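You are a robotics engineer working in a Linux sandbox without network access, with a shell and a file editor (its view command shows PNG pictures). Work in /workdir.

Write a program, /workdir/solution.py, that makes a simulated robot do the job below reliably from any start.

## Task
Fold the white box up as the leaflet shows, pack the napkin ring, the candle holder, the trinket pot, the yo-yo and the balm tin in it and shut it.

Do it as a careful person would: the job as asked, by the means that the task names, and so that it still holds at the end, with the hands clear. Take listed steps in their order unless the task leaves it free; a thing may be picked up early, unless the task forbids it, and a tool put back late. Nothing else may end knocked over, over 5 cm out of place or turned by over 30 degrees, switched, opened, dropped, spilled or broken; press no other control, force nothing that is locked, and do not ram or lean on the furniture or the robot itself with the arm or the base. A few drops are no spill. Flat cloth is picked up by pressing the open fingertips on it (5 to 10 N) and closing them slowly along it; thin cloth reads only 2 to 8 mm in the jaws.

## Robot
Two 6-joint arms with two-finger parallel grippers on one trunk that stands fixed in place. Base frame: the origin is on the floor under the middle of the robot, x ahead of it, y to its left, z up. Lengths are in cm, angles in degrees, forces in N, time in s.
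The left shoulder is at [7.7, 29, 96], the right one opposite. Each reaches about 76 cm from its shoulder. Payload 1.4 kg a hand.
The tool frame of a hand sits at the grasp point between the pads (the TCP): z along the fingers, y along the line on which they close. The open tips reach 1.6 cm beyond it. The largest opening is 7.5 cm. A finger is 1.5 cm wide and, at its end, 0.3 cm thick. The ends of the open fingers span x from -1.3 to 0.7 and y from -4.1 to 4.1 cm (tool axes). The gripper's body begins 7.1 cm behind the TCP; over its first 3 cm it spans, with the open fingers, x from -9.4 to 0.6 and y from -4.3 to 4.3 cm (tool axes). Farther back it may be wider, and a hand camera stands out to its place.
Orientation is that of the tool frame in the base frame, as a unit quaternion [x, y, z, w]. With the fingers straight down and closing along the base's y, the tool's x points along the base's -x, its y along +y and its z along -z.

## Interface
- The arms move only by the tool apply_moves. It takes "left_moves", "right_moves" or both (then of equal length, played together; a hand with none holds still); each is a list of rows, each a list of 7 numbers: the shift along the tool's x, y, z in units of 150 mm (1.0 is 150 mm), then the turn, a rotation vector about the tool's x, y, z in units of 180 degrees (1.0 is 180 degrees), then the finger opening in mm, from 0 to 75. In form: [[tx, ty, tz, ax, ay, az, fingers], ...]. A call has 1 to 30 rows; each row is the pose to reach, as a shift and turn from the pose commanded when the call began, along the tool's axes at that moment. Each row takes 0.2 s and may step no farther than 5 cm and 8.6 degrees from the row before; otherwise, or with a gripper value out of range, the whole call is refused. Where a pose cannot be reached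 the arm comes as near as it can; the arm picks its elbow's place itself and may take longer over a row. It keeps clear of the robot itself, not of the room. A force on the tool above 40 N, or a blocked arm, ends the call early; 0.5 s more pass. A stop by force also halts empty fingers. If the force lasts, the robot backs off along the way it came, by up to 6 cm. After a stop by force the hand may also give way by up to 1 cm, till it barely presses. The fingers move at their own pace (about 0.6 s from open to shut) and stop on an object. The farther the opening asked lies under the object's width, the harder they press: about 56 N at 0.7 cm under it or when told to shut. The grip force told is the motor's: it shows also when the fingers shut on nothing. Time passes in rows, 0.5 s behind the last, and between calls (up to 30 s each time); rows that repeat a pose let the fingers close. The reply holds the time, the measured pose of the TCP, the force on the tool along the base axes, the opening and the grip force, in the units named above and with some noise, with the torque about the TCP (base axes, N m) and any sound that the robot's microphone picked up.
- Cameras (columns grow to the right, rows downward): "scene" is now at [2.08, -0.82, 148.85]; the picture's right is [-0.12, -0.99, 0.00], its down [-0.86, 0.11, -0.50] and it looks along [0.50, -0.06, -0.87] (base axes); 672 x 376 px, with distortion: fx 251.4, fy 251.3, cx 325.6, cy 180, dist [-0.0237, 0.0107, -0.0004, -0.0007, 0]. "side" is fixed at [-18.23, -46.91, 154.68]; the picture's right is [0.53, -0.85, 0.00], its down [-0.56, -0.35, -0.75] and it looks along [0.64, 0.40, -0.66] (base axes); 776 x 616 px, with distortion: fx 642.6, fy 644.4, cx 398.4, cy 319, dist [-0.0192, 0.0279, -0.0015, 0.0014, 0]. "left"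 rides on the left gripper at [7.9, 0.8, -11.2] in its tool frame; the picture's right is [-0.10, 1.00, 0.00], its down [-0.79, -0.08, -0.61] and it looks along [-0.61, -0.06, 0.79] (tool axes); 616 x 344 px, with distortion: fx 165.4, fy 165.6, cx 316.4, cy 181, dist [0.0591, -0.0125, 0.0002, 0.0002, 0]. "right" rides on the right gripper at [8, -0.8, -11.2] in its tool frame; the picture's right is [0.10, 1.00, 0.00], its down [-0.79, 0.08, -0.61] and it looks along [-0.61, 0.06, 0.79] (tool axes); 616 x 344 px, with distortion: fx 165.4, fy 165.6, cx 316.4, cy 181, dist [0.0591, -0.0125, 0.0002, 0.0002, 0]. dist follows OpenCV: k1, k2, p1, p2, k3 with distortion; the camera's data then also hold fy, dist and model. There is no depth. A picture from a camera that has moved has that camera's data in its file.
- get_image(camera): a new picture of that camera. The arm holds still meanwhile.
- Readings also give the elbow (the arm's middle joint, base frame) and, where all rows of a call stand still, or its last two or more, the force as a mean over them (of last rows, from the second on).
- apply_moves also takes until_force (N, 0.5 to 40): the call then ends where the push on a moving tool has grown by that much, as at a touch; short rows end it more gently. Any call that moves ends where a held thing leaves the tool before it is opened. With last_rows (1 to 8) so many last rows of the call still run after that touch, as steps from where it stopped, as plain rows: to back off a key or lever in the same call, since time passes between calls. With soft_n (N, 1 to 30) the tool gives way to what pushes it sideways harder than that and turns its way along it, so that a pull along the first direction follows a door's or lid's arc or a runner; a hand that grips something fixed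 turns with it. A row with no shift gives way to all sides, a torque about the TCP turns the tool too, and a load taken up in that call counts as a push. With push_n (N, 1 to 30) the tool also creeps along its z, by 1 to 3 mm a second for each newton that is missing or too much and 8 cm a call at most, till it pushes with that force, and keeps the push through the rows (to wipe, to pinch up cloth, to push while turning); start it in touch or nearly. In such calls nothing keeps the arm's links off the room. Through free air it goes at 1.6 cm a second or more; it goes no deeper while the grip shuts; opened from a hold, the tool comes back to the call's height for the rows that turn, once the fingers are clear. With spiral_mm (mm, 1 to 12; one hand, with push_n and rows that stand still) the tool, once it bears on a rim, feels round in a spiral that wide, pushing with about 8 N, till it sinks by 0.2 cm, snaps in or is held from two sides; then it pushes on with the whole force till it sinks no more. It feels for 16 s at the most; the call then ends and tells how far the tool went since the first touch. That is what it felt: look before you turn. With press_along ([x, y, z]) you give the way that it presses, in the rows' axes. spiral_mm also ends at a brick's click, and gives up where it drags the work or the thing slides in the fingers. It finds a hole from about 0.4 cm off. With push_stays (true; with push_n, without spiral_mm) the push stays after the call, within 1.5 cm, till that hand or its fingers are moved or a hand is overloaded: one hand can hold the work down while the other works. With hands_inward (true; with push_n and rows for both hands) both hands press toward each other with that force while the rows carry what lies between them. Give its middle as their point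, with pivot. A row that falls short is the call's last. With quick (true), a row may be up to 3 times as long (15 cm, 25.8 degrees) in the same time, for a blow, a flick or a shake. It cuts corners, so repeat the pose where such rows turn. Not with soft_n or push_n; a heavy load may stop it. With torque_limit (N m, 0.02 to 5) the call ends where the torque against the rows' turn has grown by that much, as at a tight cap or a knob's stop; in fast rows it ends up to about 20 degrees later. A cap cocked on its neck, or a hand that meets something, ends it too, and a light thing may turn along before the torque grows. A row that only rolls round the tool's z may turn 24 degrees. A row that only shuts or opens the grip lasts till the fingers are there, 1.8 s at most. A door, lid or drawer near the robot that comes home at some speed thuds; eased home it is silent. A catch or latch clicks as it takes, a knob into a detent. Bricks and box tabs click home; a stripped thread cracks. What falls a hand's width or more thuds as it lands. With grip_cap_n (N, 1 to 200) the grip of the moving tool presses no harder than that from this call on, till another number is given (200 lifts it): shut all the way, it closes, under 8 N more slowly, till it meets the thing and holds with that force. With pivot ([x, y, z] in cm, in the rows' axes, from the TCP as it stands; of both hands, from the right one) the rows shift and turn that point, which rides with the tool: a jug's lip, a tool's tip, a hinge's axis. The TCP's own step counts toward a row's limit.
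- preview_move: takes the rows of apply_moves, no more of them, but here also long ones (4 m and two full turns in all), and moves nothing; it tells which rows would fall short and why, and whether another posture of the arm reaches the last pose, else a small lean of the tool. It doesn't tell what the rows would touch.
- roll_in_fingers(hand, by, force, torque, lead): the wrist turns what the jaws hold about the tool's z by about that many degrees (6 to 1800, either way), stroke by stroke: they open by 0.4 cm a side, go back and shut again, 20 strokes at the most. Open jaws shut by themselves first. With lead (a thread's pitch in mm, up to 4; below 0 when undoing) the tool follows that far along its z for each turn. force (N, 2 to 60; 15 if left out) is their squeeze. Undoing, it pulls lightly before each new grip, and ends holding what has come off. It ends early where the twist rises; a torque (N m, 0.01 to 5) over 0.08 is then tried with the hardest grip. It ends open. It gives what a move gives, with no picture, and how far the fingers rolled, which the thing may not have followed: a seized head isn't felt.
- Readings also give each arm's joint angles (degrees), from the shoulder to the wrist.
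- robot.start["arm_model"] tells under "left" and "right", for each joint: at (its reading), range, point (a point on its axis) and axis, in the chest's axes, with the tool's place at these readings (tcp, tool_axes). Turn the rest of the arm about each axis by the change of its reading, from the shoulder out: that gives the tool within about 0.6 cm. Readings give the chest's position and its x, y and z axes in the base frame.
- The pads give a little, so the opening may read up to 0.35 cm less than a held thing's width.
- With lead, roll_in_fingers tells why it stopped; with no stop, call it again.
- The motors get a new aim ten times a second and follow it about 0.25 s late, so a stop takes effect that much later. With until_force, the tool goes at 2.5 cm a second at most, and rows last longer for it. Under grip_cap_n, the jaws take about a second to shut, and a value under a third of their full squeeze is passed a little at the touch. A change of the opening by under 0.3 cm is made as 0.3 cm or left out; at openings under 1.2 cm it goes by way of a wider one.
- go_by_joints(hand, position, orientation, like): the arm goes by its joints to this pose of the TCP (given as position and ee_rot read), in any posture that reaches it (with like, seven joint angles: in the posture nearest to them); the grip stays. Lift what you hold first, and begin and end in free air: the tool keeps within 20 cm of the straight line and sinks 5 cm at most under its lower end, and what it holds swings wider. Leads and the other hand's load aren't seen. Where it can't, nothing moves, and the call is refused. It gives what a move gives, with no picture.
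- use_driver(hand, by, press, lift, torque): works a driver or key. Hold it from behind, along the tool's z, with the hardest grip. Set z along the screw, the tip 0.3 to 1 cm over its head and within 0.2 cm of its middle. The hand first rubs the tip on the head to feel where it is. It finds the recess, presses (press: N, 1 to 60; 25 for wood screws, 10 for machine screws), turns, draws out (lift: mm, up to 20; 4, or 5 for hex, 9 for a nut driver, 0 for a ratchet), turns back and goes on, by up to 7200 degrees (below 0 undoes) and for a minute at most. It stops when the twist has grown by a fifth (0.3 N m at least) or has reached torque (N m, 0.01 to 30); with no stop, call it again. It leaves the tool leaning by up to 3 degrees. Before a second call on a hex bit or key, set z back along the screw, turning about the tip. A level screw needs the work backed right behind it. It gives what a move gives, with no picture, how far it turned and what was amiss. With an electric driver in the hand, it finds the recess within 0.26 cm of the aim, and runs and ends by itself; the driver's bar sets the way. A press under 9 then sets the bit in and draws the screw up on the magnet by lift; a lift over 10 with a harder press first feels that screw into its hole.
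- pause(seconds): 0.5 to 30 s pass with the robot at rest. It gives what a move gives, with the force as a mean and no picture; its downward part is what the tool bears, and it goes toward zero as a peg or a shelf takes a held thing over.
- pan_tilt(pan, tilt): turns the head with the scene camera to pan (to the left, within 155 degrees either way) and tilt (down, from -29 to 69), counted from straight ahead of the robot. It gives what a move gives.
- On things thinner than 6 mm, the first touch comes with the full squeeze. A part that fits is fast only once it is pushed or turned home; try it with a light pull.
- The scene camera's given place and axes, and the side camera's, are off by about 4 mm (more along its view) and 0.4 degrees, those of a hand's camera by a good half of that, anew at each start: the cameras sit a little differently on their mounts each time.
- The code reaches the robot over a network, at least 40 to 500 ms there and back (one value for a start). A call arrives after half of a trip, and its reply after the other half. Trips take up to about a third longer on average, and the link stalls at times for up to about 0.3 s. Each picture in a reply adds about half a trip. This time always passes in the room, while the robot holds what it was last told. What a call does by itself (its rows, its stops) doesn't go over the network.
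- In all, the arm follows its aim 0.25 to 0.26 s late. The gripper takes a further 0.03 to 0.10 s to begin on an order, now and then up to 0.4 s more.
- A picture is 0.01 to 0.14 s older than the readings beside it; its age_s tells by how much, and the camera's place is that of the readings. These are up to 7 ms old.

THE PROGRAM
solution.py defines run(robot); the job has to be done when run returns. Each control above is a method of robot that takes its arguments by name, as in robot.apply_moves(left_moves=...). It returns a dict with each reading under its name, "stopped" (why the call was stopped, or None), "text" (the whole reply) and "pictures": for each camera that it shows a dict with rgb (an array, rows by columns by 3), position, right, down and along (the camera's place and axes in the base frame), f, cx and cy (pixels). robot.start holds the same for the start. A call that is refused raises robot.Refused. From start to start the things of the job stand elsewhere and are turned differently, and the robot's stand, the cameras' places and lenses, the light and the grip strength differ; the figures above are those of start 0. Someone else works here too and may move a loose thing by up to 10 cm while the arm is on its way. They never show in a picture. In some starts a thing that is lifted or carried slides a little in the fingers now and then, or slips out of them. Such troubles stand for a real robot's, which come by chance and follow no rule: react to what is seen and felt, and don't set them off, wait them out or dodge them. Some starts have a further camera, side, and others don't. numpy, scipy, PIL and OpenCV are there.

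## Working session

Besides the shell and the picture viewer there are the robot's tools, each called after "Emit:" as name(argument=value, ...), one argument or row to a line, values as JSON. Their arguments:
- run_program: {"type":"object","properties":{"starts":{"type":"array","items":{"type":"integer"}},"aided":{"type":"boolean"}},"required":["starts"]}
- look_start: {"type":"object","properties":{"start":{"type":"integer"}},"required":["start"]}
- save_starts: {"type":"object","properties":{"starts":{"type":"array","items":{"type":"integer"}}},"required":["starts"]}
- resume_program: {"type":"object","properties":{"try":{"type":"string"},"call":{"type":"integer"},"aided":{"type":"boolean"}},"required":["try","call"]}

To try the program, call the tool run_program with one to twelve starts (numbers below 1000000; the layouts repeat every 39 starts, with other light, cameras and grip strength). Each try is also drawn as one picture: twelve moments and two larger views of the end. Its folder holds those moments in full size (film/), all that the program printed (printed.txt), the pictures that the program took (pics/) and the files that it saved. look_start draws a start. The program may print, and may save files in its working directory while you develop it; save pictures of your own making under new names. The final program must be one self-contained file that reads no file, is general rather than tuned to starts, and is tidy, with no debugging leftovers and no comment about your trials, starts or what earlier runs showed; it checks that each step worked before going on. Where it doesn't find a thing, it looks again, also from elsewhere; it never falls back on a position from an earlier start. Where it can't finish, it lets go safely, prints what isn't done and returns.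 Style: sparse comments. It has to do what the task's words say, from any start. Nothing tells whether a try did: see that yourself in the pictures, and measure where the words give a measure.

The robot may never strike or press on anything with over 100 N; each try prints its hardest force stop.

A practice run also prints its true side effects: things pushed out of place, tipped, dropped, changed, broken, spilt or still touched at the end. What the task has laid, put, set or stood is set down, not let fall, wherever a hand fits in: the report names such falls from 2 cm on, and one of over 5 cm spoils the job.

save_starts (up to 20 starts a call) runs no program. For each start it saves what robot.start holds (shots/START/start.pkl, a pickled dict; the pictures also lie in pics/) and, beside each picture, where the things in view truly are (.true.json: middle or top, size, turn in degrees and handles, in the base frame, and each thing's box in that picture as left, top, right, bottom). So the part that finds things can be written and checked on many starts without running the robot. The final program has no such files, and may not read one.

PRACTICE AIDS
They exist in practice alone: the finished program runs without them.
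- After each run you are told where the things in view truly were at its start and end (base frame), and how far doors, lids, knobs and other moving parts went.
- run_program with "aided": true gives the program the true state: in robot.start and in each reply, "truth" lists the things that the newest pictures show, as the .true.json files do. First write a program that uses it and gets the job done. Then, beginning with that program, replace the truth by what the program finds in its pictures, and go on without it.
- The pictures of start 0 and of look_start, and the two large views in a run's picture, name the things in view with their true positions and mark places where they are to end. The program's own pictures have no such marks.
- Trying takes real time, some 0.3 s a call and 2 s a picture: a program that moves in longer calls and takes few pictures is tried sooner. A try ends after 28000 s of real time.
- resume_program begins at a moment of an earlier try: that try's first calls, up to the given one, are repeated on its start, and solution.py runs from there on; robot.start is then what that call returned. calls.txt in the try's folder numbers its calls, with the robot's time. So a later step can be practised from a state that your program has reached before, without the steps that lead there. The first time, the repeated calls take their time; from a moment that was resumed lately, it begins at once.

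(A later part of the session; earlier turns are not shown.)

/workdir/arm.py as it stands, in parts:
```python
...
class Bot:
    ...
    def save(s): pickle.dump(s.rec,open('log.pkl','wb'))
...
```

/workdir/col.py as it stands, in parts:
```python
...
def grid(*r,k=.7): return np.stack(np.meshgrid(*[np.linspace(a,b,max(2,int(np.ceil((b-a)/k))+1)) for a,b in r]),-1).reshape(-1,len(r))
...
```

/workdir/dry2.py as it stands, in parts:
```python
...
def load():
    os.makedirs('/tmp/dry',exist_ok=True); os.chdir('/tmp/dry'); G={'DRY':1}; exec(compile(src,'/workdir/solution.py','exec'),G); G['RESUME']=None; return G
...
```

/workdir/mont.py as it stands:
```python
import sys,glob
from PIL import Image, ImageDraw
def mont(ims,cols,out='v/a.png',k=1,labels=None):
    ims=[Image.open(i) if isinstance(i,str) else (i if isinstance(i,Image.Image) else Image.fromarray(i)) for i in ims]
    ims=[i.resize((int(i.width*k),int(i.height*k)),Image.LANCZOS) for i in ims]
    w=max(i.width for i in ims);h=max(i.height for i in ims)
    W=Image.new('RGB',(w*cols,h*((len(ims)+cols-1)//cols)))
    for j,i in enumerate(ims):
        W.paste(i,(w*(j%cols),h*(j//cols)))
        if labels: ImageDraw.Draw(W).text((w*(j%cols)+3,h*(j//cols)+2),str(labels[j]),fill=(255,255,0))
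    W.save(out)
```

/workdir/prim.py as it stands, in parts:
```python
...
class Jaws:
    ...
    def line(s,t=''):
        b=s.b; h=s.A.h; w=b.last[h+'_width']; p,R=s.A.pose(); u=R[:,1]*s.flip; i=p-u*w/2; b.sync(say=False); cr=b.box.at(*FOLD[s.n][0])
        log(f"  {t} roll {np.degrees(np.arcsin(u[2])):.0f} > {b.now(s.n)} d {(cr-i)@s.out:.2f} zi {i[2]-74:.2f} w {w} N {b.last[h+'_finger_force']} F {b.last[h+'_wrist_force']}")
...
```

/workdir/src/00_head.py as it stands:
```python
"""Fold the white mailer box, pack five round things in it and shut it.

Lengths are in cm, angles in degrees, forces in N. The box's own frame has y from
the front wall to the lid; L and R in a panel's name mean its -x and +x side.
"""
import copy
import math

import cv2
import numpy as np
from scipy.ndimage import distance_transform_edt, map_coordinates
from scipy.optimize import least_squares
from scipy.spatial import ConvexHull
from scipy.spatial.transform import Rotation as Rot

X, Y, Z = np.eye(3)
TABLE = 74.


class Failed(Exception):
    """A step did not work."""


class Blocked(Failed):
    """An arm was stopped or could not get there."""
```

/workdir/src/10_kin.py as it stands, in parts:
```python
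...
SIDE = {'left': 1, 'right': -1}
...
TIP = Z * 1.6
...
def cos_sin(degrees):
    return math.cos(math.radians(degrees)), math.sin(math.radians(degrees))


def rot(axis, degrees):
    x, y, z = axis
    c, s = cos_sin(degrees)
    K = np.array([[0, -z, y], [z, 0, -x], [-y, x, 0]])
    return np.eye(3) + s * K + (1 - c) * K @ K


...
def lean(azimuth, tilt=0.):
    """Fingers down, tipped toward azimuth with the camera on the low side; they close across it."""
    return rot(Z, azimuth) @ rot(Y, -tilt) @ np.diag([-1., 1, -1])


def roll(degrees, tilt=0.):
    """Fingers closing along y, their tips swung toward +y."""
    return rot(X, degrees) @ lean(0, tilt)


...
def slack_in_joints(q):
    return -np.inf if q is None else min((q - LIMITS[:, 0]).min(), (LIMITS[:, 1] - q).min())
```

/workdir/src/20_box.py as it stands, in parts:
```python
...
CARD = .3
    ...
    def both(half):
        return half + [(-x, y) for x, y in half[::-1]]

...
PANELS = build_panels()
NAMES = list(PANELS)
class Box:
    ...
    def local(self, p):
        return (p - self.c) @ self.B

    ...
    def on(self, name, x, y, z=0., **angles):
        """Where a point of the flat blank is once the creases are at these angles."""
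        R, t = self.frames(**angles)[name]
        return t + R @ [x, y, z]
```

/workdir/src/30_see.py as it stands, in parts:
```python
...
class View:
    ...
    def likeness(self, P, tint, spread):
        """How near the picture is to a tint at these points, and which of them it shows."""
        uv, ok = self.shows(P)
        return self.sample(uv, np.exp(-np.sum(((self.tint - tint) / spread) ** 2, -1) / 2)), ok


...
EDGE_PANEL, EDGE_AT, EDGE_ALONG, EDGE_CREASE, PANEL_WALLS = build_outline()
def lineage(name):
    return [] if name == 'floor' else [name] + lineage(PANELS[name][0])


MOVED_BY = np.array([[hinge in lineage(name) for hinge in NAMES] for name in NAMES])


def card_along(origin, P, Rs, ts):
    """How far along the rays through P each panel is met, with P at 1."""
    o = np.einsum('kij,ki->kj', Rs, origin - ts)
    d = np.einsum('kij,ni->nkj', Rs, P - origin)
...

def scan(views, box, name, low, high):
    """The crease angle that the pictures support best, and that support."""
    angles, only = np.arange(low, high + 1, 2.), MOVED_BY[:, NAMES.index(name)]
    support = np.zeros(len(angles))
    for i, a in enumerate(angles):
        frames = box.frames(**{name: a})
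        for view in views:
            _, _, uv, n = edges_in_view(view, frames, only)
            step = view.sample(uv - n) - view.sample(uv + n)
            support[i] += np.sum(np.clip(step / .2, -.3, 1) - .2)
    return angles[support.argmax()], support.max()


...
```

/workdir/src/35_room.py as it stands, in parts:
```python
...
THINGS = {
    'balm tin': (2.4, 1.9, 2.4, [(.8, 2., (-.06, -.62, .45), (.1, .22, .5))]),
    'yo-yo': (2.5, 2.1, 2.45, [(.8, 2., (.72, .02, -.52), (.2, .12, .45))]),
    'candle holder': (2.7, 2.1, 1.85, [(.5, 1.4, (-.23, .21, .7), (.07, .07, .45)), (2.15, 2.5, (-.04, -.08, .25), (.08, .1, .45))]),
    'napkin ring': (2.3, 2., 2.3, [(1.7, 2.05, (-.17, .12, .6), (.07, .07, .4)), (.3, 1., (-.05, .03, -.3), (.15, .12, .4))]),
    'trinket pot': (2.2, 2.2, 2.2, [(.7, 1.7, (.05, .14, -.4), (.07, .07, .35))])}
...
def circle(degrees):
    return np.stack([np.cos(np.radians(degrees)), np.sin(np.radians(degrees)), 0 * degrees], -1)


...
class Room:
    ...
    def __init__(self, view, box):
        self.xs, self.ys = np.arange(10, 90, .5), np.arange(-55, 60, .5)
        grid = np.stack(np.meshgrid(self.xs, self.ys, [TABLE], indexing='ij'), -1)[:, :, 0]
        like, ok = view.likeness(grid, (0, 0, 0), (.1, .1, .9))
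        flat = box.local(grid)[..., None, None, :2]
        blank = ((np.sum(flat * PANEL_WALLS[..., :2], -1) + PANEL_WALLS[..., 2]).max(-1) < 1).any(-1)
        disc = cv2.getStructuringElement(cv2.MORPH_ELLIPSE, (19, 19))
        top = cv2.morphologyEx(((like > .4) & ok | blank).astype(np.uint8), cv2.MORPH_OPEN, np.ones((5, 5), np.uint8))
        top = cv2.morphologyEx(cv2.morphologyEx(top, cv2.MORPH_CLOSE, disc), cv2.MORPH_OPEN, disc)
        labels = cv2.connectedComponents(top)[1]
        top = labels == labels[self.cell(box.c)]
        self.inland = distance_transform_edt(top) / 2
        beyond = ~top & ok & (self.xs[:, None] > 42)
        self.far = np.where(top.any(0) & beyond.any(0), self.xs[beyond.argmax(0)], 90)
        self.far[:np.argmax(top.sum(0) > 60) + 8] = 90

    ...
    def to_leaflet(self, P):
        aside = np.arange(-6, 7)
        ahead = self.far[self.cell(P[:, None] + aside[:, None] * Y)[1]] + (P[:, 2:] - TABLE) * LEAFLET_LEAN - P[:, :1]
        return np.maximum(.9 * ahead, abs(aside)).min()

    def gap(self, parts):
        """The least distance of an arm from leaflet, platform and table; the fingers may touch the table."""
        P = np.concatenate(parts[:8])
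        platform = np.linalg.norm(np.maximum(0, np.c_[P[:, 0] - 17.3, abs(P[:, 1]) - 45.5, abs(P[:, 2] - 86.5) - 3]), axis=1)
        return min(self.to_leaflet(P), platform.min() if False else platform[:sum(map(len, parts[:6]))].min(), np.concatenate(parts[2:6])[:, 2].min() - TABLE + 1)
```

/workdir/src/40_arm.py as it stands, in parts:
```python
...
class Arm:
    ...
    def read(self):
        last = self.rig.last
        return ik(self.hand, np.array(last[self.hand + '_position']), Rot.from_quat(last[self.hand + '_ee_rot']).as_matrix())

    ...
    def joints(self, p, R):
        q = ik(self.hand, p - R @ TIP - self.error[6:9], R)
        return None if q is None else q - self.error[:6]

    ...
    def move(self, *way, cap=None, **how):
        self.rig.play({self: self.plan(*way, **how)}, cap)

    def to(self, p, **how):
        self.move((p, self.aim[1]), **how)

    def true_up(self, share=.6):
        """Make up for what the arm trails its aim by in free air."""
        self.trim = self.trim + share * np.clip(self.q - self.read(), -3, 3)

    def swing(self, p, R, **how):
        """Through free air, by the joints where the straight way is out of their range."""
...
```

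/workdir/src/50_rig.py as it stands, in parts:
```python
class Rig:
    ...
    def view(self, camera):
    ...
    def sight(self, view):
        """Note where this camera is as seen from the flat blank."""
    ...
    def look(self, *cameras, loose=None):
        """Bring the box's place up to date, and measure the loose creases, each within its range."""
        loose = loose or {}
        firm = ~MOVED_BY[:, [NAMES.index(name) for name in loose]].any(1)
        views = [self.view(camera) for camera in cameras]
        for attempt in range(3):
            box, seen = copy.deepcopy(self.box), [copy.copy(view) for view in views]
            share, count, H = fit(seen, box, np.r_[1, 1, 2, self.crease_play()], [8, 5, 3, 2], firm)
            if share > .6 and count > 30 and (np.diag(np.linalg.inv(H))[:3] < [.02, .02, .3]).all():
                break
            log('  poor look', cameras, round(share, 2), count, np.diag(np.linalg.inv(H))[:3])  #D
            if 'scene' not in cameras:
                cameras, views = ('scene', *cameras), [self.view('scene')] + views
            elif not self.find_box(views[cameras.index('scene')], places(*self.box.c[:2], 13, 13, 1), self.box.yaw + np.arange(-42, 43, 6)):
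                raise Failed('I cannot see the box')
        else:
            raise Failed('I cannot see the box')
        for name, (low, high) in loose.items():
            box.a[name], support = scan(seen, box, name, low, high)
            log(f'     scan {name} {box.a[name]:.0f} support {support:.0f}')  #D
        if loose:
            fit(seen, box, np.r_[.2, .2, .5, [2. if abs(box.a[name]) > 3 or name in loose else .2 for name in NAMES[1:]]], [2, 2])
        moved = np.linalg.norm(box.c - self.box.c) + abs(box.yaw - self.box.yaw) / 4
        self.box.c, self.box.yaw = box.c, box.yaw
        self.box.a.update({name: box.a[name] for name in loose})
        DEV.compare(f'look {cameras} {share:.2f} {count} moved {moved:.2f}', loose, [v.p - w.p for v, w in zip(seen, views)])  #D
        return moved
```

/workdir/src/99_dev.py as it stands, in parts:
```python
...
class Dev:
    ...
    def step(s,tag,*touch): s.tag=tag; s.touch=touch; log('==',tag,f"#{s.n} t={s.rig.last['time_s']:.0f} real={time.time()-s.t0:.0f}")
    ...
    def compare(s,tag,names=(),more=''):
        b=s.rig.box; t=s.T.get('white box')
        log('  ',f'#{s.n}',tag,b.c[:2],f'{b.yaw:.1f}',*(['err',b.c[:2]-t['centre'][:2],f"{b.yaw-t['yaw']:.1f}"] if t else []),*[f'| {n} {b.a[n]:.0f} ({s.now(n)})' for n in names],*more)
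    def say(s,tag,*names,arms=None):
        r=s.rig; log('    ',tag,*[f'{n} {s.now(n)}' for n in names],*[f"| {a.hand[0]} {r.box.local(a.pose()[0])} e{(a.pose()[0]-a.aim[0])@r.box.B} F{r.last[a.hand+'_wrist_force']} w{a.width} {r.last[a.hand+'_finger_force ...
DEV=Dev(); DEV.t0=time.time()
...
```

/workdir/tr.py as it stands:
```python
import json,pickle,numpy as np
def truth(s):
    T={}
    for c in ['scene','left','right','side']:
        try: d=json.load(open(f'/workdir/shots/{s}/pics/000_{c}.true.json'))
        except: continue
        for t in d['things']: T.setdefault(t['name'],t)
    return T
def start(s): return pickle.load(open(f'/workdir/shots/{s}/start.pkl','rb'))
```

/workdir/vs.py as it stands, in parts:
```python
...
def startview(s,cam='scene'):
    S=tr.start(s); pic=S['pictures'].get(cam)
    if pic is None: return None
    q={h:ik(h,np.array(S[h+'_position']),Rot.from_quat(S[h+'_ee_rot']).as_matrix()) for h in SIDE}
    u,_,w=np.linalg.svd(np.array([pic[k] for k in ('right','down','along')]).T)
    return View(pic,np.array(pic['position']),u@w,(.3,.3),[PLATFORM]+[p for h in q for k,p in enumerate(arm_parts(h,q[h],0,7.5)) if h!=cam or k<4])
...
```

```bash
cd /workdir && python3 - <<'EOF'
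s=open('src/35_room.py').read()
a=s.index("    def gap(self, parts):")
s=s[:a]+'''    def gap(self, parts):
        """The least distance of an arm from leaflet, platform and table; the fingers may touch the table."""
        hand = np.concatenate(parts[:6])
        platform = np.maximum(0, np.c_[hand[:, 0] - 17.3, abs(hand[:, 1]) - 45.5, abs(hand[:, 2] - 86.5) - 3])
        return min(self.to_leaflet(np.concatenate(parts[:6] + parts[8:])), np.linalg.norm(platform, axis=1).min(),
                   np.concatenate(parts[2:6])[:, 2].min() - TABLE + 1)


'''
open('src/35_room.py','w').write(s)
s=open('src/20_box.py').read()
s=s.rstrip()+'''

    def distance(self, P, standing=False):
        """How far each point is from the card, or from the panels that don't lie flat."""
        frames, least = self.frames(), np.full(len(P), 99.)
        for name, walls in zip(PANELS, PANEL_WALLS):
            R, t = frames[name]
            if not standing or any(abs(self.a[hinge]) > 3 for hinge in lineage(name)):
                Q = (P - t) @ R
                least = np.minimum(least, np.hypot(np.maximum(0, (Q[:, :2] @ walls[:, :2].T + walls[:, 2]).max(1)), Q[:, 2]))
        return least - CARD / 2


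'''
open('src/20_box.py','w').write(s)
s=open('src/35_room.py').read()
s=s.replace('''        flat = box.local(grid)[..., None, None, :2]
        blank = ((np.sum(flat * PANEL_WALLS[..., :2], -1) + PANEL_WALLS[..., 2]).max(-1) < 1).any(-1)
''','''        blank = box.distance(grid.reshape(-1, 3)).reshape(like.shape) < 1
''')
open('src/35_room.py','w').write(s)

s=open('src/00_head.py').read()
s=s.replace('''class Blocked(Failed):
    """An arm was stopped or could not get there."""
''','''class Blocked(Failed):
    """An arm was stopped or could not get there."""


class Moved(Failed):
    """Something is no longer where it was."""
''')
open('src/00_head.py','w').write(s)

s=open('src/40_arm.py').read()
s=s.replace('''    def true_up(self, share=.6):
        """Make up for what the arm trails its aim by in free air."""
        self.trim = self.trim + share * np.clip(self.q - self.read(), -3, 3)
''','''    def true_up(self):
        """Make up for what the arm trails its aim by in free air."""
        self.trim = self.trim + np.clip(self.q - self.read(), -3, 3) * np.repeat([.6, .3], 3)

    def press(self, force, hold=3):
        self.move(force=-Z * force, hold=hold)
''')
open('src/40_arm.py','w').write(s)

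s=open('src/30_see.py').read()
s=s.replace('''def scan(views, box, name, low, high):
    """The crease angle that the pictures support best, and that support."""
    angles, only = np.arange(low, high + 1, 2.), MOVED_BY[:, NAMES.index(name)]
''','''def scan(views, box, name, low, high, only):
    """The crease angle that the pictures support best, and that support."""
    angles = np.arange(low, high + 1, 2.)
''')
s=s.replace('''MOVED_BY = np.array([[hinge in lineage(name) for hinge in NAMES] for name in NAMES])
''','''MOVED_BY = np.array([[hinge in lineage(name) for hinge in NAMES] for name in NAMES])


def moved_by(hinges):
    return MOVED_BY[:, [NAMES.index(name) for name in hinges]].any(1)
''')
open('src/30_see.py','w').write(s)
s=open('src/50_rig.py').read()
s=s.replace("        firm = ~MOVED_BY[:, [NAMES.index(name) for name in loose]].any(1)\n","")
s=s.replace("[8, 5, 3, 2], firm)","[8, 5, 3, 2], ~moved_by(loose))")
s=s.replace('''        for name, (low, high) in loose.items():
            box.a[name], support = scan(seen, box, name, low, high)
''','''        for k, (name, span) in enumerate(loose.items()):
            box.a[name], support = scan(seen, box, name, *span, moved_by([name]) & ~moved_by(list(loose)[k + 1:]))
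''')
s=s.replace("DEV.compare(f'look {cameras} {share:.2f} {count} moved {moved:.2f}', loose, [v.p - w.p for v, w in zip(seen, views)])  #D","DEV.looked(cameras, share, count, moved, loose)  #D")
open('src/50_rig.py','w').write(s)
EOF
cat > src/60_hands.py <<'EOF'
# ---------------------------------------------------------------- getting about

NOTHING = np.zeros(3)
OUTLOOKS = {'left': [((38, 6, 16), lean(0)), ((38, 14, 12), roll(-45)), ((38, 14, 10), lean(-85, 30)),
                     ((41, 12, 10), lean(0, 25)), ((34, 10, 10), lean(-72, 44)), ((44, 2, 8), lean(-90))],
            'right': [((36, -12, 14), lean(20, 40)), ((38, -16, 11), lean(88, 40)), ((39, -19, 12), roll(45)),
                      ((41, -9, 10), lean(70, 22))]}


class Hands(Rig):
    """Moves that every step needs."""

    def rise(self, arm, height=9.):
        if arm.force.any():
            arm.move(force=NOTHING, hold=1)
        p, R = arm.aim
        if p[2] < TABLE + height - .1:
            back = R[:, 2] * [.4, .4, 0]
            arm.move((p + (Z - back) * (TABLE + height - p[2]), R), step=2.5)

    def hover(self, arm, p, R, grip=None, height=9.):
        self.rise(arm, min(height, 9))
        arm.swing(p + (Z - R[:, 2] * [.4, .4, 0]) * (TABLE + height - p[2]), R, grip=grip, hold=2)

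    def park(self, *arms):
        for arm in arms:
            p = np.array([27, 46 * SIDE[arm.hand], 98.])
            if np.linalg.norm(arm.aim[0] - p) > 3:
                self.rise(arm, 11)
                arm.swing(p, lean(20 * SIDE[arm.hand], 10), step=4)

    def clearance(self, arm, p, R, width, things=()):
        """The least gap that a hand in this pose leaves, or less than zero if the arm can't take it."""
        q = arm.joints(p, R)
        if slack_in_joints(q) < 3:
            return -9.
        parts = arm.parts(q, width)
        P = np.concatenate(parts[:6])
        gaps = [self.room.gap(parts) - 1, self.box.distance(P, standing=True).min() - .5]
        for name in things:
            offset = P - self.things[name]
            gaps.append(np.maximum(np.hypot(*offset.T[:2]) - THINGS[name][0], offset[:, 2] - THINGS[name][1]).min())
        return min(gaps)

    def learn_arm(self, arm, count):
        """Look at the flat blank from several sides, to learn how far the arm is from where it reads."""
        DEV.step('learn ' + arm.hand)  #D
        good = 0
        for (x, y, z), R in OUTLOOKS[arm.hand]:
            p = np.array([x, np.clip(self.box.c[1] + y, -12, 36 if arm is self.left else 10), TABLE + z])
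            if good < count and self.clearance(arm, p, R, 7.5) > 0:
                arm.swing(p, R, grip=75, hold=2)
                good += self.sight(self.view(arm.hand))
        self.park(arm)
        if good < min(count, 3):
            raise Failed(f'the {arm.hand} camera does not find the box')

    def check_box(self, *cameras, loose=None):
        if self.look(*cameras, loose=loose) > 2:
            raise Moved('the box has moved')

    def drag(self, x, y):
        """Slide the box to x, y, square to the robot, by two fingertips pressed on flat card."""
        arm, box, goal = self.left, self.box, copy.deepcopy(self.box)
        goal.c, goal.yaw = np.array([x, y, TABLE]), 0.
        DEV.step(f'drag {x:.1f} {y:.1f}')  #D
        spots = [(0, 14.5)] if box.a['front'] > 45 else [(0, 2), (-3, 8), (0, 14.5), (-3, 20), (3, -3)]
        for at, azimuth in ((at, azimuth) for azimuth in (0, -40, 40, 90, -90) for at in spots):
            if min(self.clearance(arm, *b.pose(*at, z, lean(azimuth)), 7) for b in (box, goal) for z in (.3, 8)) > .3:
                break
        else:
            raise Failed('I cannot reach the box')
        self.hover(arm, *box.pose(*at, 0, lean(azimuth)), grip=70, height=8)
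        self.check_box('left')
        self.land(arm, *box.pose(*at, CARD, lean(azimuth)), force=8)
        for _ in range(4):
            turn = rot(Z, -box.yaw)
            arm.move((goal.c + turn @ (arm.aim[0] - box.c), turn @ arm.aim[1]), step=1, turn=3, hold=2)
            p, R = arm.pose()
            box.yaw = np.degrees(np.arctan2(-R[0, 1], R[1, 1])) - azimuth
            box.c = np.r_[p[:2], TABLE] - box.B @ [*at, 0]
            self.look('left')
            DEV.say('dragged', arms=[arm])  #D
            if np.linalg.norm(box.c - goal.c) < .5 and abs(box.yaw) < 1.5:
                break
        arm.move(arm.pose(), force=NOTHING, hold=1)
        self.rise(arm)

    def land(self, arm, p, R, force):
        arm.move((p + Z * .9, R), step=2, hold=1, cap=200)
        arm.to(p, step=.4)
        arm.press(force)

    def steady(self, arm, x, y, azimuth, tilt, force=25, z=CARD):
        """Hold the box down with shut fingertips."""
        DEV.step(f'steady {arm.hand} {x} {y}')  #D
        pose = x, y, z + .7 * cos_sin(tilt)[1], lean(azimuth, tilt)
        self.hover(arm, *self.box.pose(*pose), grip=0)
        self.check_box(arm.hand)
        self.land(arm, *self.box.pose(*pose), force=force)
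        DEV.say('holds', arms=[arm])  #D


EOF
cat > src/70_fold.py <<'EOF'
# ---------------------------------------------------------------- folding

# name: a point on the crease, the panel's length, how far out a finger pushes it, its stiffness
HINGES = {'side L': ((-7.65, 0), 5.12, 4.1, .5), 'side R': ((7.65, 0), 5.12, 4.1, .5), 'inner': ((0, -13.69), 5.06, 4.1, .5),
          'wing L': ((-7.2, 20.5), 4.3, 3.2, .42), 'wing R': ((7.2, 20.5), 4.3, 3.2, .42), 'flap': ((0, 27.8), 4.25, 3.2, .42)}
EAR_AZIMUTHS = {'back ear L': (-71, -82), 'back ear R': (-75, -88), 'front ear L': (90, 90), 'front ear R': (72, 86)}


def crease_moment(stiffness, angle):
    return stiffness * (.43 * angle + 5.7)


def ears_of(name):
    return [child for child in PANELS if PANELS[child][0] == name]


class Folder(Hands):
    """The folds. Card keeps a little over half of the angle it was bent to, so each is bent far over."""

    def outward(self, name):
        return self.box.B @ np.cross(Z, PANELS[name][2])

    def pry(self, name):
        """Pinch a flat panel between its edge and a fingertip planted behind its crease, and roll it up."""
        arm, box, (at, length, *_) = self.left, self.box, HINGES[name]
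        DEV.step('pry ' + name, name, *ears_of(name))  #D

        def pose(angle, width, up=0.):
            out = self.outward(name)
            A = rot(np.cross(out, Z), angle)
            return box.at(*at, CARD + up) - out * .15 + A @ out * width / 2, A @ box.B @ lean(-90 if at[0] else 0)

        def plant(width):
            arm.contact = TIP - Y * np.sign(sum(at)) * width / 2

        wide = length + 1.05
        self.hover(arm, *pose(-3.5, wide), grip=10 * wide, height=7.5)
        for _ in range(6):
            self.check_box('left', loose={name: (-4, 60)})
            if box.a[name] > 16:
                return
            arm.move(pose(-3.5, wide, 1), grip=10 * wide, step=2, hold=2, cap=12)
            arm.true_up()
            arm.move(pose(-3.5, wide), step=.4)
            plant(wide)
            arm.press(26)
            arm.move(pose(-3.5, length + .15), grip=0, hold=8)
            DEV.say('shut', name, arms=[arm])  #D
            width = arm.width
            plant(width)
            for angle in (15, 30, 44):
                arm.move(pose(angle, width), turn=2.5, hold=1)
                DEV.say(angle, name, arms=[arm])  #D
                if arm.width < length - 1.2:
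                    break
            arm.move(grip=75, force=NOTHING, hold=3)
            arm.trim, arm.contact = np.zeros(6), TIP
            arm.move(pose(angle * .7, 7.5, 2.5), pose(-3.5, 7.5, 7.2), hold=1)
        raise Failed(f'the {name} does not come up')

    def sweep(self, name, peak):
        """Push a raised panel over to peak with shut fingertips, while the other hand holds the box."""
        arm, box, (at, length, r, stiffness) = self.left, self.box, HINGES[name]
        DEV.step('sweep ' + name, name, *ears_of(name))  #D

        def tip(angle):
            c, s = cos_sin(angle)
            if angle <= 90:
                return crease + out * (length * c + .45) + Z * (length * (s - 1) + r)
            v = r - .3 * min(1, (angle - 90) / 20)
            return crease + out * (v * c + .45 * s) + Z * (v * s - .45 * c)

        def hand(angle):
            if name == 'flap':
                return box.B @ roll(-18, 20)
            return rot(np.cross(Z, out), np.interp(angle, [25, 40, 70], [3, 10, 18])) @ box.B @ lean(-90, 31)

        def reached():
            p = arm.pose()[0] - crease - .02 * arm.force
            x, z = p @ out, p[2]
            by_edge = np.arccos(np.clip((x - .45) / length, -1, 1))
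            return np.degrees(max(by_edge, (np.arctan2(z, x) + 1) % (2 * np.pi) - 1 + np.arcsin(.45 / max(1, np.hypot(x, z)))))

        def push(angle):
            c, s = cos_sin(angle)
            lever = np.interp(angle, [75, 95], [length * (s + .15 * c), r])
            size = extra + max(np.interp(angle - start, [0, 25], [4, 8]), 2.5 + crease_moment(stiffness, angle) / lever)
            return size * (-out if angle < 90 else Z * c - out * s)

        for aimed in (False, True):
            if aimed:
                self.check_box('left', loose={name: (4, 104), **{ear: (-60, 10) for ear in ears_of(name) if box.a[ear]}})
            out, start = self.outward(name), box.a[name]
            crease = box.at(at[0], at[1] + 2 * ('wing' in name), CARD / 2)
            r = max(HINGES[name][2], length * (1 - cos_sin(start)[1]) + .4)
            if not aimed:
                self.hover(arm, tip(start) + out * 1.4, hand(start), grip=0)
        arm.move((tip(start) + out * 1.4 + Z * .8, hand(start)), step=2, hold=2, cap=200)
        arm.true_up()
        arm.to(tip(start) + out * 1.4, step=.6, hold=1)
        up, extra, angle, now = np.clip(arm.aim[0][2] - arm.pose()[0][2], -.5, .5) * .7, 0, start, start
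        arm.to(tip(start) + Z * up, step=.5, force=-out * 2)
        for _ in range(30):
            angle = min(max(angle + 13, now + 5), max(angle + 4, now + 25), peak)
            arm.move((tip(angle) + Z * up, hand(angle)), step=.35, turn=3, force=push(angle), hold=1)
            now = reached()
            DEV.say(f'{angle:.0f} est {now:.0f} f {np.linalg.norm(arm.force):.1f}', name, arms=[arm])  #D
            if now > peak - 3 or np.linalg.norm(arm.force) > 28:
                break
            if angle < 105:
                up = np.clip(up - .5 * (arm.pose()[0] - tip(angle))[2], -.8, .8)
            if angle - now > 12 or angle == peak:
                extra += 1.5 if angle < 140 else 4
            if now - angle > 8:
                extra = max(-3, extra - 1.5)
        rest = min(95, peak * .55)
        arm.move(*((tip(a), hand(a)) for a in np.arange(angle - 8, rest, -8)), (tip(rest) + out * .6 + Z * 4, hand(rest)), force=NOTHING)
        box.a.update({name: .57 * (now - 10), **{ear: -40 for ear in ears_of(name)}})
        self.hover(arm, crease + out * 3 + box.B @ Y * 8 * (name != 'flap'), hand(25), grip=75, height=11)
        self.look('left', loose={name: (0, 110), **{ear: (-60, 10) for ear in ears_of(name)}})

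    def fold_ear(self, arm, name):
        """One finger swings an ear in past the side wall, then the jaws squeeze the two together."""
        box, sx, sy = self.box, 1 if name.endswith('R') else -1, 1 if name.startswith('back') else -1
        DEV.step('ear ' + name, name, PANELS[name][0])  #D

        def hand(angle):
            return box.B @ lean(np.interp(angle, [60, 150], EAR_AZIMUTHS[name]), 44)

        def pose(angle, aside=0., up=0.):
            c, s = cos_sin(angle)
            x, y = 7.65 - 4.4 * s + c * np.interp(angle, [90, 120], [1, .2]) + aside, 7.57 + 4.4 * c + .7 * s
            width, R = np.clip(9.6 - x, 0, 7.5), hand(angle)
            z = np.interp(angle, [30, 115, 140], [1.1, 3.3, 3.5]) + up
            return box.at(sx * x, sy * y, z) + R[:, 1] * np.sign(R[0, 1]) * sx * width / 2, R, width * 10

        def pinch(width, outer=8.1, z=3.3):
            return box.at(sx * (outer - width / 2), sy * 3.77, z), hand(160), width * 10

        self.hover(arm, box.at(sx * 9, sy * 11, 1), hand(0), grip=0)
        self.check_box(arm.hand, loose={name: (-60, 110)})
        angle = box.a[name] - 22
        arm.move(pose(angle, 1.3, 5.5), pose(angle, 1.3), pose(angle), step=2, hold=1, cap=200)
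        for end in (40, 100, 140):
            if end > angle:
                c, s = cos_sin(end)
                arm.move(*map(pose, np.linspace(angle, end, int((end - angle) / 8) + 2)[1:]),
                         force=-box.B @ [sx * c, sy * s, 0] * (1 + end / 70), hold=1)
                angle = end
                DEV.say(end, name, PANELS[name][0], arms=[arm])  #D
        arm.move(*map(pinch, (4, 3.3, 2.7, 2.1, 1.6)), force=NOTHING, hold=3)
        DEV.say('pinch', name, PANELS[name][0], arms=[arm])  #D
        arm.move(*(pinch(*v) for v in ((2.5, 7.8), (3.5, 7.6), (4.5, 7.5), (5.5, 7.5, 3.8), (6, 7.5, 4.5), (6, 7.5, 5.5), (6, 7.5, 7.5))))
        box.a[name] = 88
        self.hover(arm, box.at(sx * 4, sy * 8, 1), hand(0), grip=75, height=11)
        self.look(arm.hand, loose={name: (-60, 110)})

    def roll_front(self):
        """Scoop up the front wall and roll its inner half down over the ears; the jaws end up pinching both."""
        arm, box, x = self.right, self.box, -2.3
        DEV.step('front', 'front', 'rim', 'inner', 'front ear L', 'front ear R')  #D

        def pose(front, over, r, swing, width):
            R = box.B @ roll(swing, 40)
            p = box.on('inner', x, -13.69 - r, -.2, front=front, rim=over / 2, inner=over / 2)
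            return p - R[:, 1] * (width / 2 + .25 * np.clip((110 - over) / 40, 0, 1)), R, width * 10

        stages = np.array([(0, 20, 4.2, 30, 0), (20, 35, 3.8, 30, 0), (50, 45, 3.4, 32, 2), (80, 50, 3.2, 35, 5),
                           (90, 85, 3.4, 35, 6.2), (90, 110, 3.6, 25, 5.2), (90, 135, 3.6, 12, 3.7)])
        self.hover(arm, *box.pose(x, -20.5, 0, roll(30, 40)), grip=0)
        self.check_box('right')
        arm.move(box.pose(x, -20.5, 1.6, roll(30, 40)), step=2, hold=2, cap=200)
        arm.true_up()
        arm.move(box.pose(x, -20.5, .9, roll(30, 40)), box.pose(x, -18.2, .9, roll(30, 40)), step=.7)
        for a, b in zip(stages, stages[1:]):
            arm.move(*(pose(*v) for v in np.linspace(a, b, 6)[1:]), hold=2, cap=12)
            DEV.say(b, 'front', 'rim', 'inner', arms=[arm])  #D
        arm.move((*box.pose(x, -6.6, 2.8, roll(5, 40)), 37), (*box.pose(x, -7.1, 2.7, roll(2, 40)), 0),
                 box.pose(x, -7.6, 2.6, roll(0, 40)), step=.2, hold=6)
        DEV.say('shut', 'front', 'rim', 'inner', arms=[arm])  #D
        box.a.update(front=90, rim=69, inner=111)

    def seat_tabs(self):
        """Press on the front wall's top while the jaws ease and squeeze it, till the tabs click home."""
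        left, right, box, x = self.left, self.right, self.box, -2.3
        DEV.step('seat', 'front', 'rim', 'inner', 'front ear L', 'front ear R')  #D
        self.heard = ''
        right.to(box.at(x, -7.4, 2.5), grip=14, hold=5, cap=200)
        self.rise(left, 8)
        left.move(box.pose(5.6, 2, 9, lean(-90, 4)), box.pose(5.6, -7.35, 7.2, lean(-90, 4)), hold=2)
        left.true_up()
        left.to(box.at(5.6, -7.35, 5.6), step=.3)
        left.press(26, hold=4)
        DEV.say('press', 'front', 'rim', 'inner')  #D
        for k in range(6):
            if self.heard.count('click') >= 2:
                break
            left.press(3, hold=2)
            right.to(box.at(x, -7.6, 2.2), grip=8.5, hold=6)
            DEV.say('close', 'front', 'rim', 'inner')  #D
            left.press(30, hold=4)
            DEV.say('press', 'front', 'rim', 'inner')  #D
            right.move(grip=12.5, hold=6)
            DEV.say('ease', 'front', 'rim', 'inner')  #D
        left.move(force=NOTHING, hold=1)
        left.move(box.pose(5.6, -7.35, 7.5, lean(-90, 4)), box.pose(5, 4, 11, lean(-90, 4)))
        right.move(grip=35, hold=4)
        DEV.say('open', 'front', 'rim', 'inner')  #D
        self.rise(right, 12)
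        box.a.update(front=90, rim=81, inner=98)
        if 'click' not in self.heard:
            raise Failed('the tabs did not click')


EOF
```

```text
(no output)
```

```bash
cd /workdir && sed -i 's/Y \* np.sign(sum(at)) \* width/Y * np.sign(at[0] or at[1]) * width/' src/70_fold.py && cat > t2.py <<'EOF'
exec(open('vs.py').read())
Ls=pickle.load(open('layouts.pkl','rb'))
G=lambda xs,ys:np.stack(np.meshgrid(xs,ys,[74.],indexing='ij'),-1)[:,:,0]
for s in range(39):
    V=[startview(s,c) for c in ('scene','side','right')]; V=[v for v in V if v is not None]
    def frac(P,ax):
        a=b=0
        for v in V[:2]:
            l,ok=v.likeness(P,(0,0,0),(.1,.12,1.2)); a=a+((l>.3)*ok).sum(ax); b=b+ok.sum(ax)
        return a/np.maximum(b,1),b
    ys=np.arange(-50,-10,.5); r,n=frac(G(np.arange(34,74.),ys),0); k=np.argmax(np.convolve(r>.5,np.ones(6),'valid')==6); Ls[s]['right']=ys[k]
    xs=np.arange(10,34,.5); r,n=frac(G(xs,np.arange(-18,40.)),1); f=xs[np.argmax(np.convolve(r>.45,np.ones(4),'valid')==4)]
    if s in (5,7): Ls[s]['front']=f
    print(s,ys[k],Ls[s]['front'],f,end=' | ')
pickle.dump(Ls,open('layouts.pkl','wb'))
im=np.full((5*210,8*190,3),255,np.uint8)
for s,l in Ls.items():
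    o=np.array([s%8*190,s//8*210]); f=lambda x,y:tuple((o+[(50-y)*2,(95-x)*2.2]).astype(int))
    cv2.rectangle(im,f(l['front'],50),f(90,l['right']),(200,170,130),-1); b=Box(); b.c[:2]=l['box'][:2]; b.yaw=l['box'][2]
    for n in PANELS: cv2.polylines(im,[np.array([f(*b.on(n,*p)[:2]) for p in PANELS[n][3]])],True,(255,255,255))
    x,y,a=l['leaf']; d=rot(Z,a)@Y*20.6; cv2.line(im,f(x+d[0],y+d[1]),f(x-d[0],y-d[1]),(0,0,255),2)
    for n,p in l['items'].items(): cv2.circle(im,f(*p),5,(200,0,0),-1)
    cv2.line(im,f(15,-8),f(56,-8),(0,0,0)); cv2.putText(im,str(s),f(20,48),0,.5,(0,0,0))
Image.fromarray(im).save('v/a.png')
EOF
python3 t2.py
```

```text
0 -25.0 27.5 29.0 | 1 -36.0 19.5 19.5 | 2 -25.5 23.5 23.5 | 3 -36.0 19.0 20.0 | 4 -21.0 24.0 24.0 | 5 -26.0 29.0 29.0 | 6 -40.5 29.0 29.0 | 7 -19.5 29.0 29.0 | 8 -35.0 29.0 29.0 | 9 -25.0 20.0 19.0 | 10 -25.5 29.5 29.5 | 11 -41.0 24.0 25.0 | 12 -25.5 19.0 19.0 | 13 -25.0 24.5 23.5 | 14 -26.0 29.0 28.5 | 15 -35.5 15.0 15.5 | 16 -50.0 19.5 19.5 | 17 -31.5 29.5 29.5 | 18 -29.0 29.5 29.5 | 19 -33.0 28.0 28.0 | 20 -36.5 29.0 28.5 | 21 -26.5 19.0 19.0 | 22 -31.0 19.0 19.0 | 23 -31.0 27.0 28.5 | 24 -21.0 28.0 28.0 | 25 -36.5 19.5 19.5 | 26 -31.0 24.5 24.0 | 27 -30.0 28.5 28.5 | 28 -30.0 23.0 19.0 | 29 -26.5 20.0 20.0 | 30 -20.5 24.0 24.0 | 31 -30.0 29.5 10.0 | 32 -20.5 25.5 20.0 | 33 -25.5 24.5 24.5 | 34 -20.5 24.0 24.0 | 35 -30.0 24.5 24.0 | 36 -26.5 25.0 19.5 | 37 -31.0 24.5 24.0 | 38 -31.0 24.0 24.0 | 
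```

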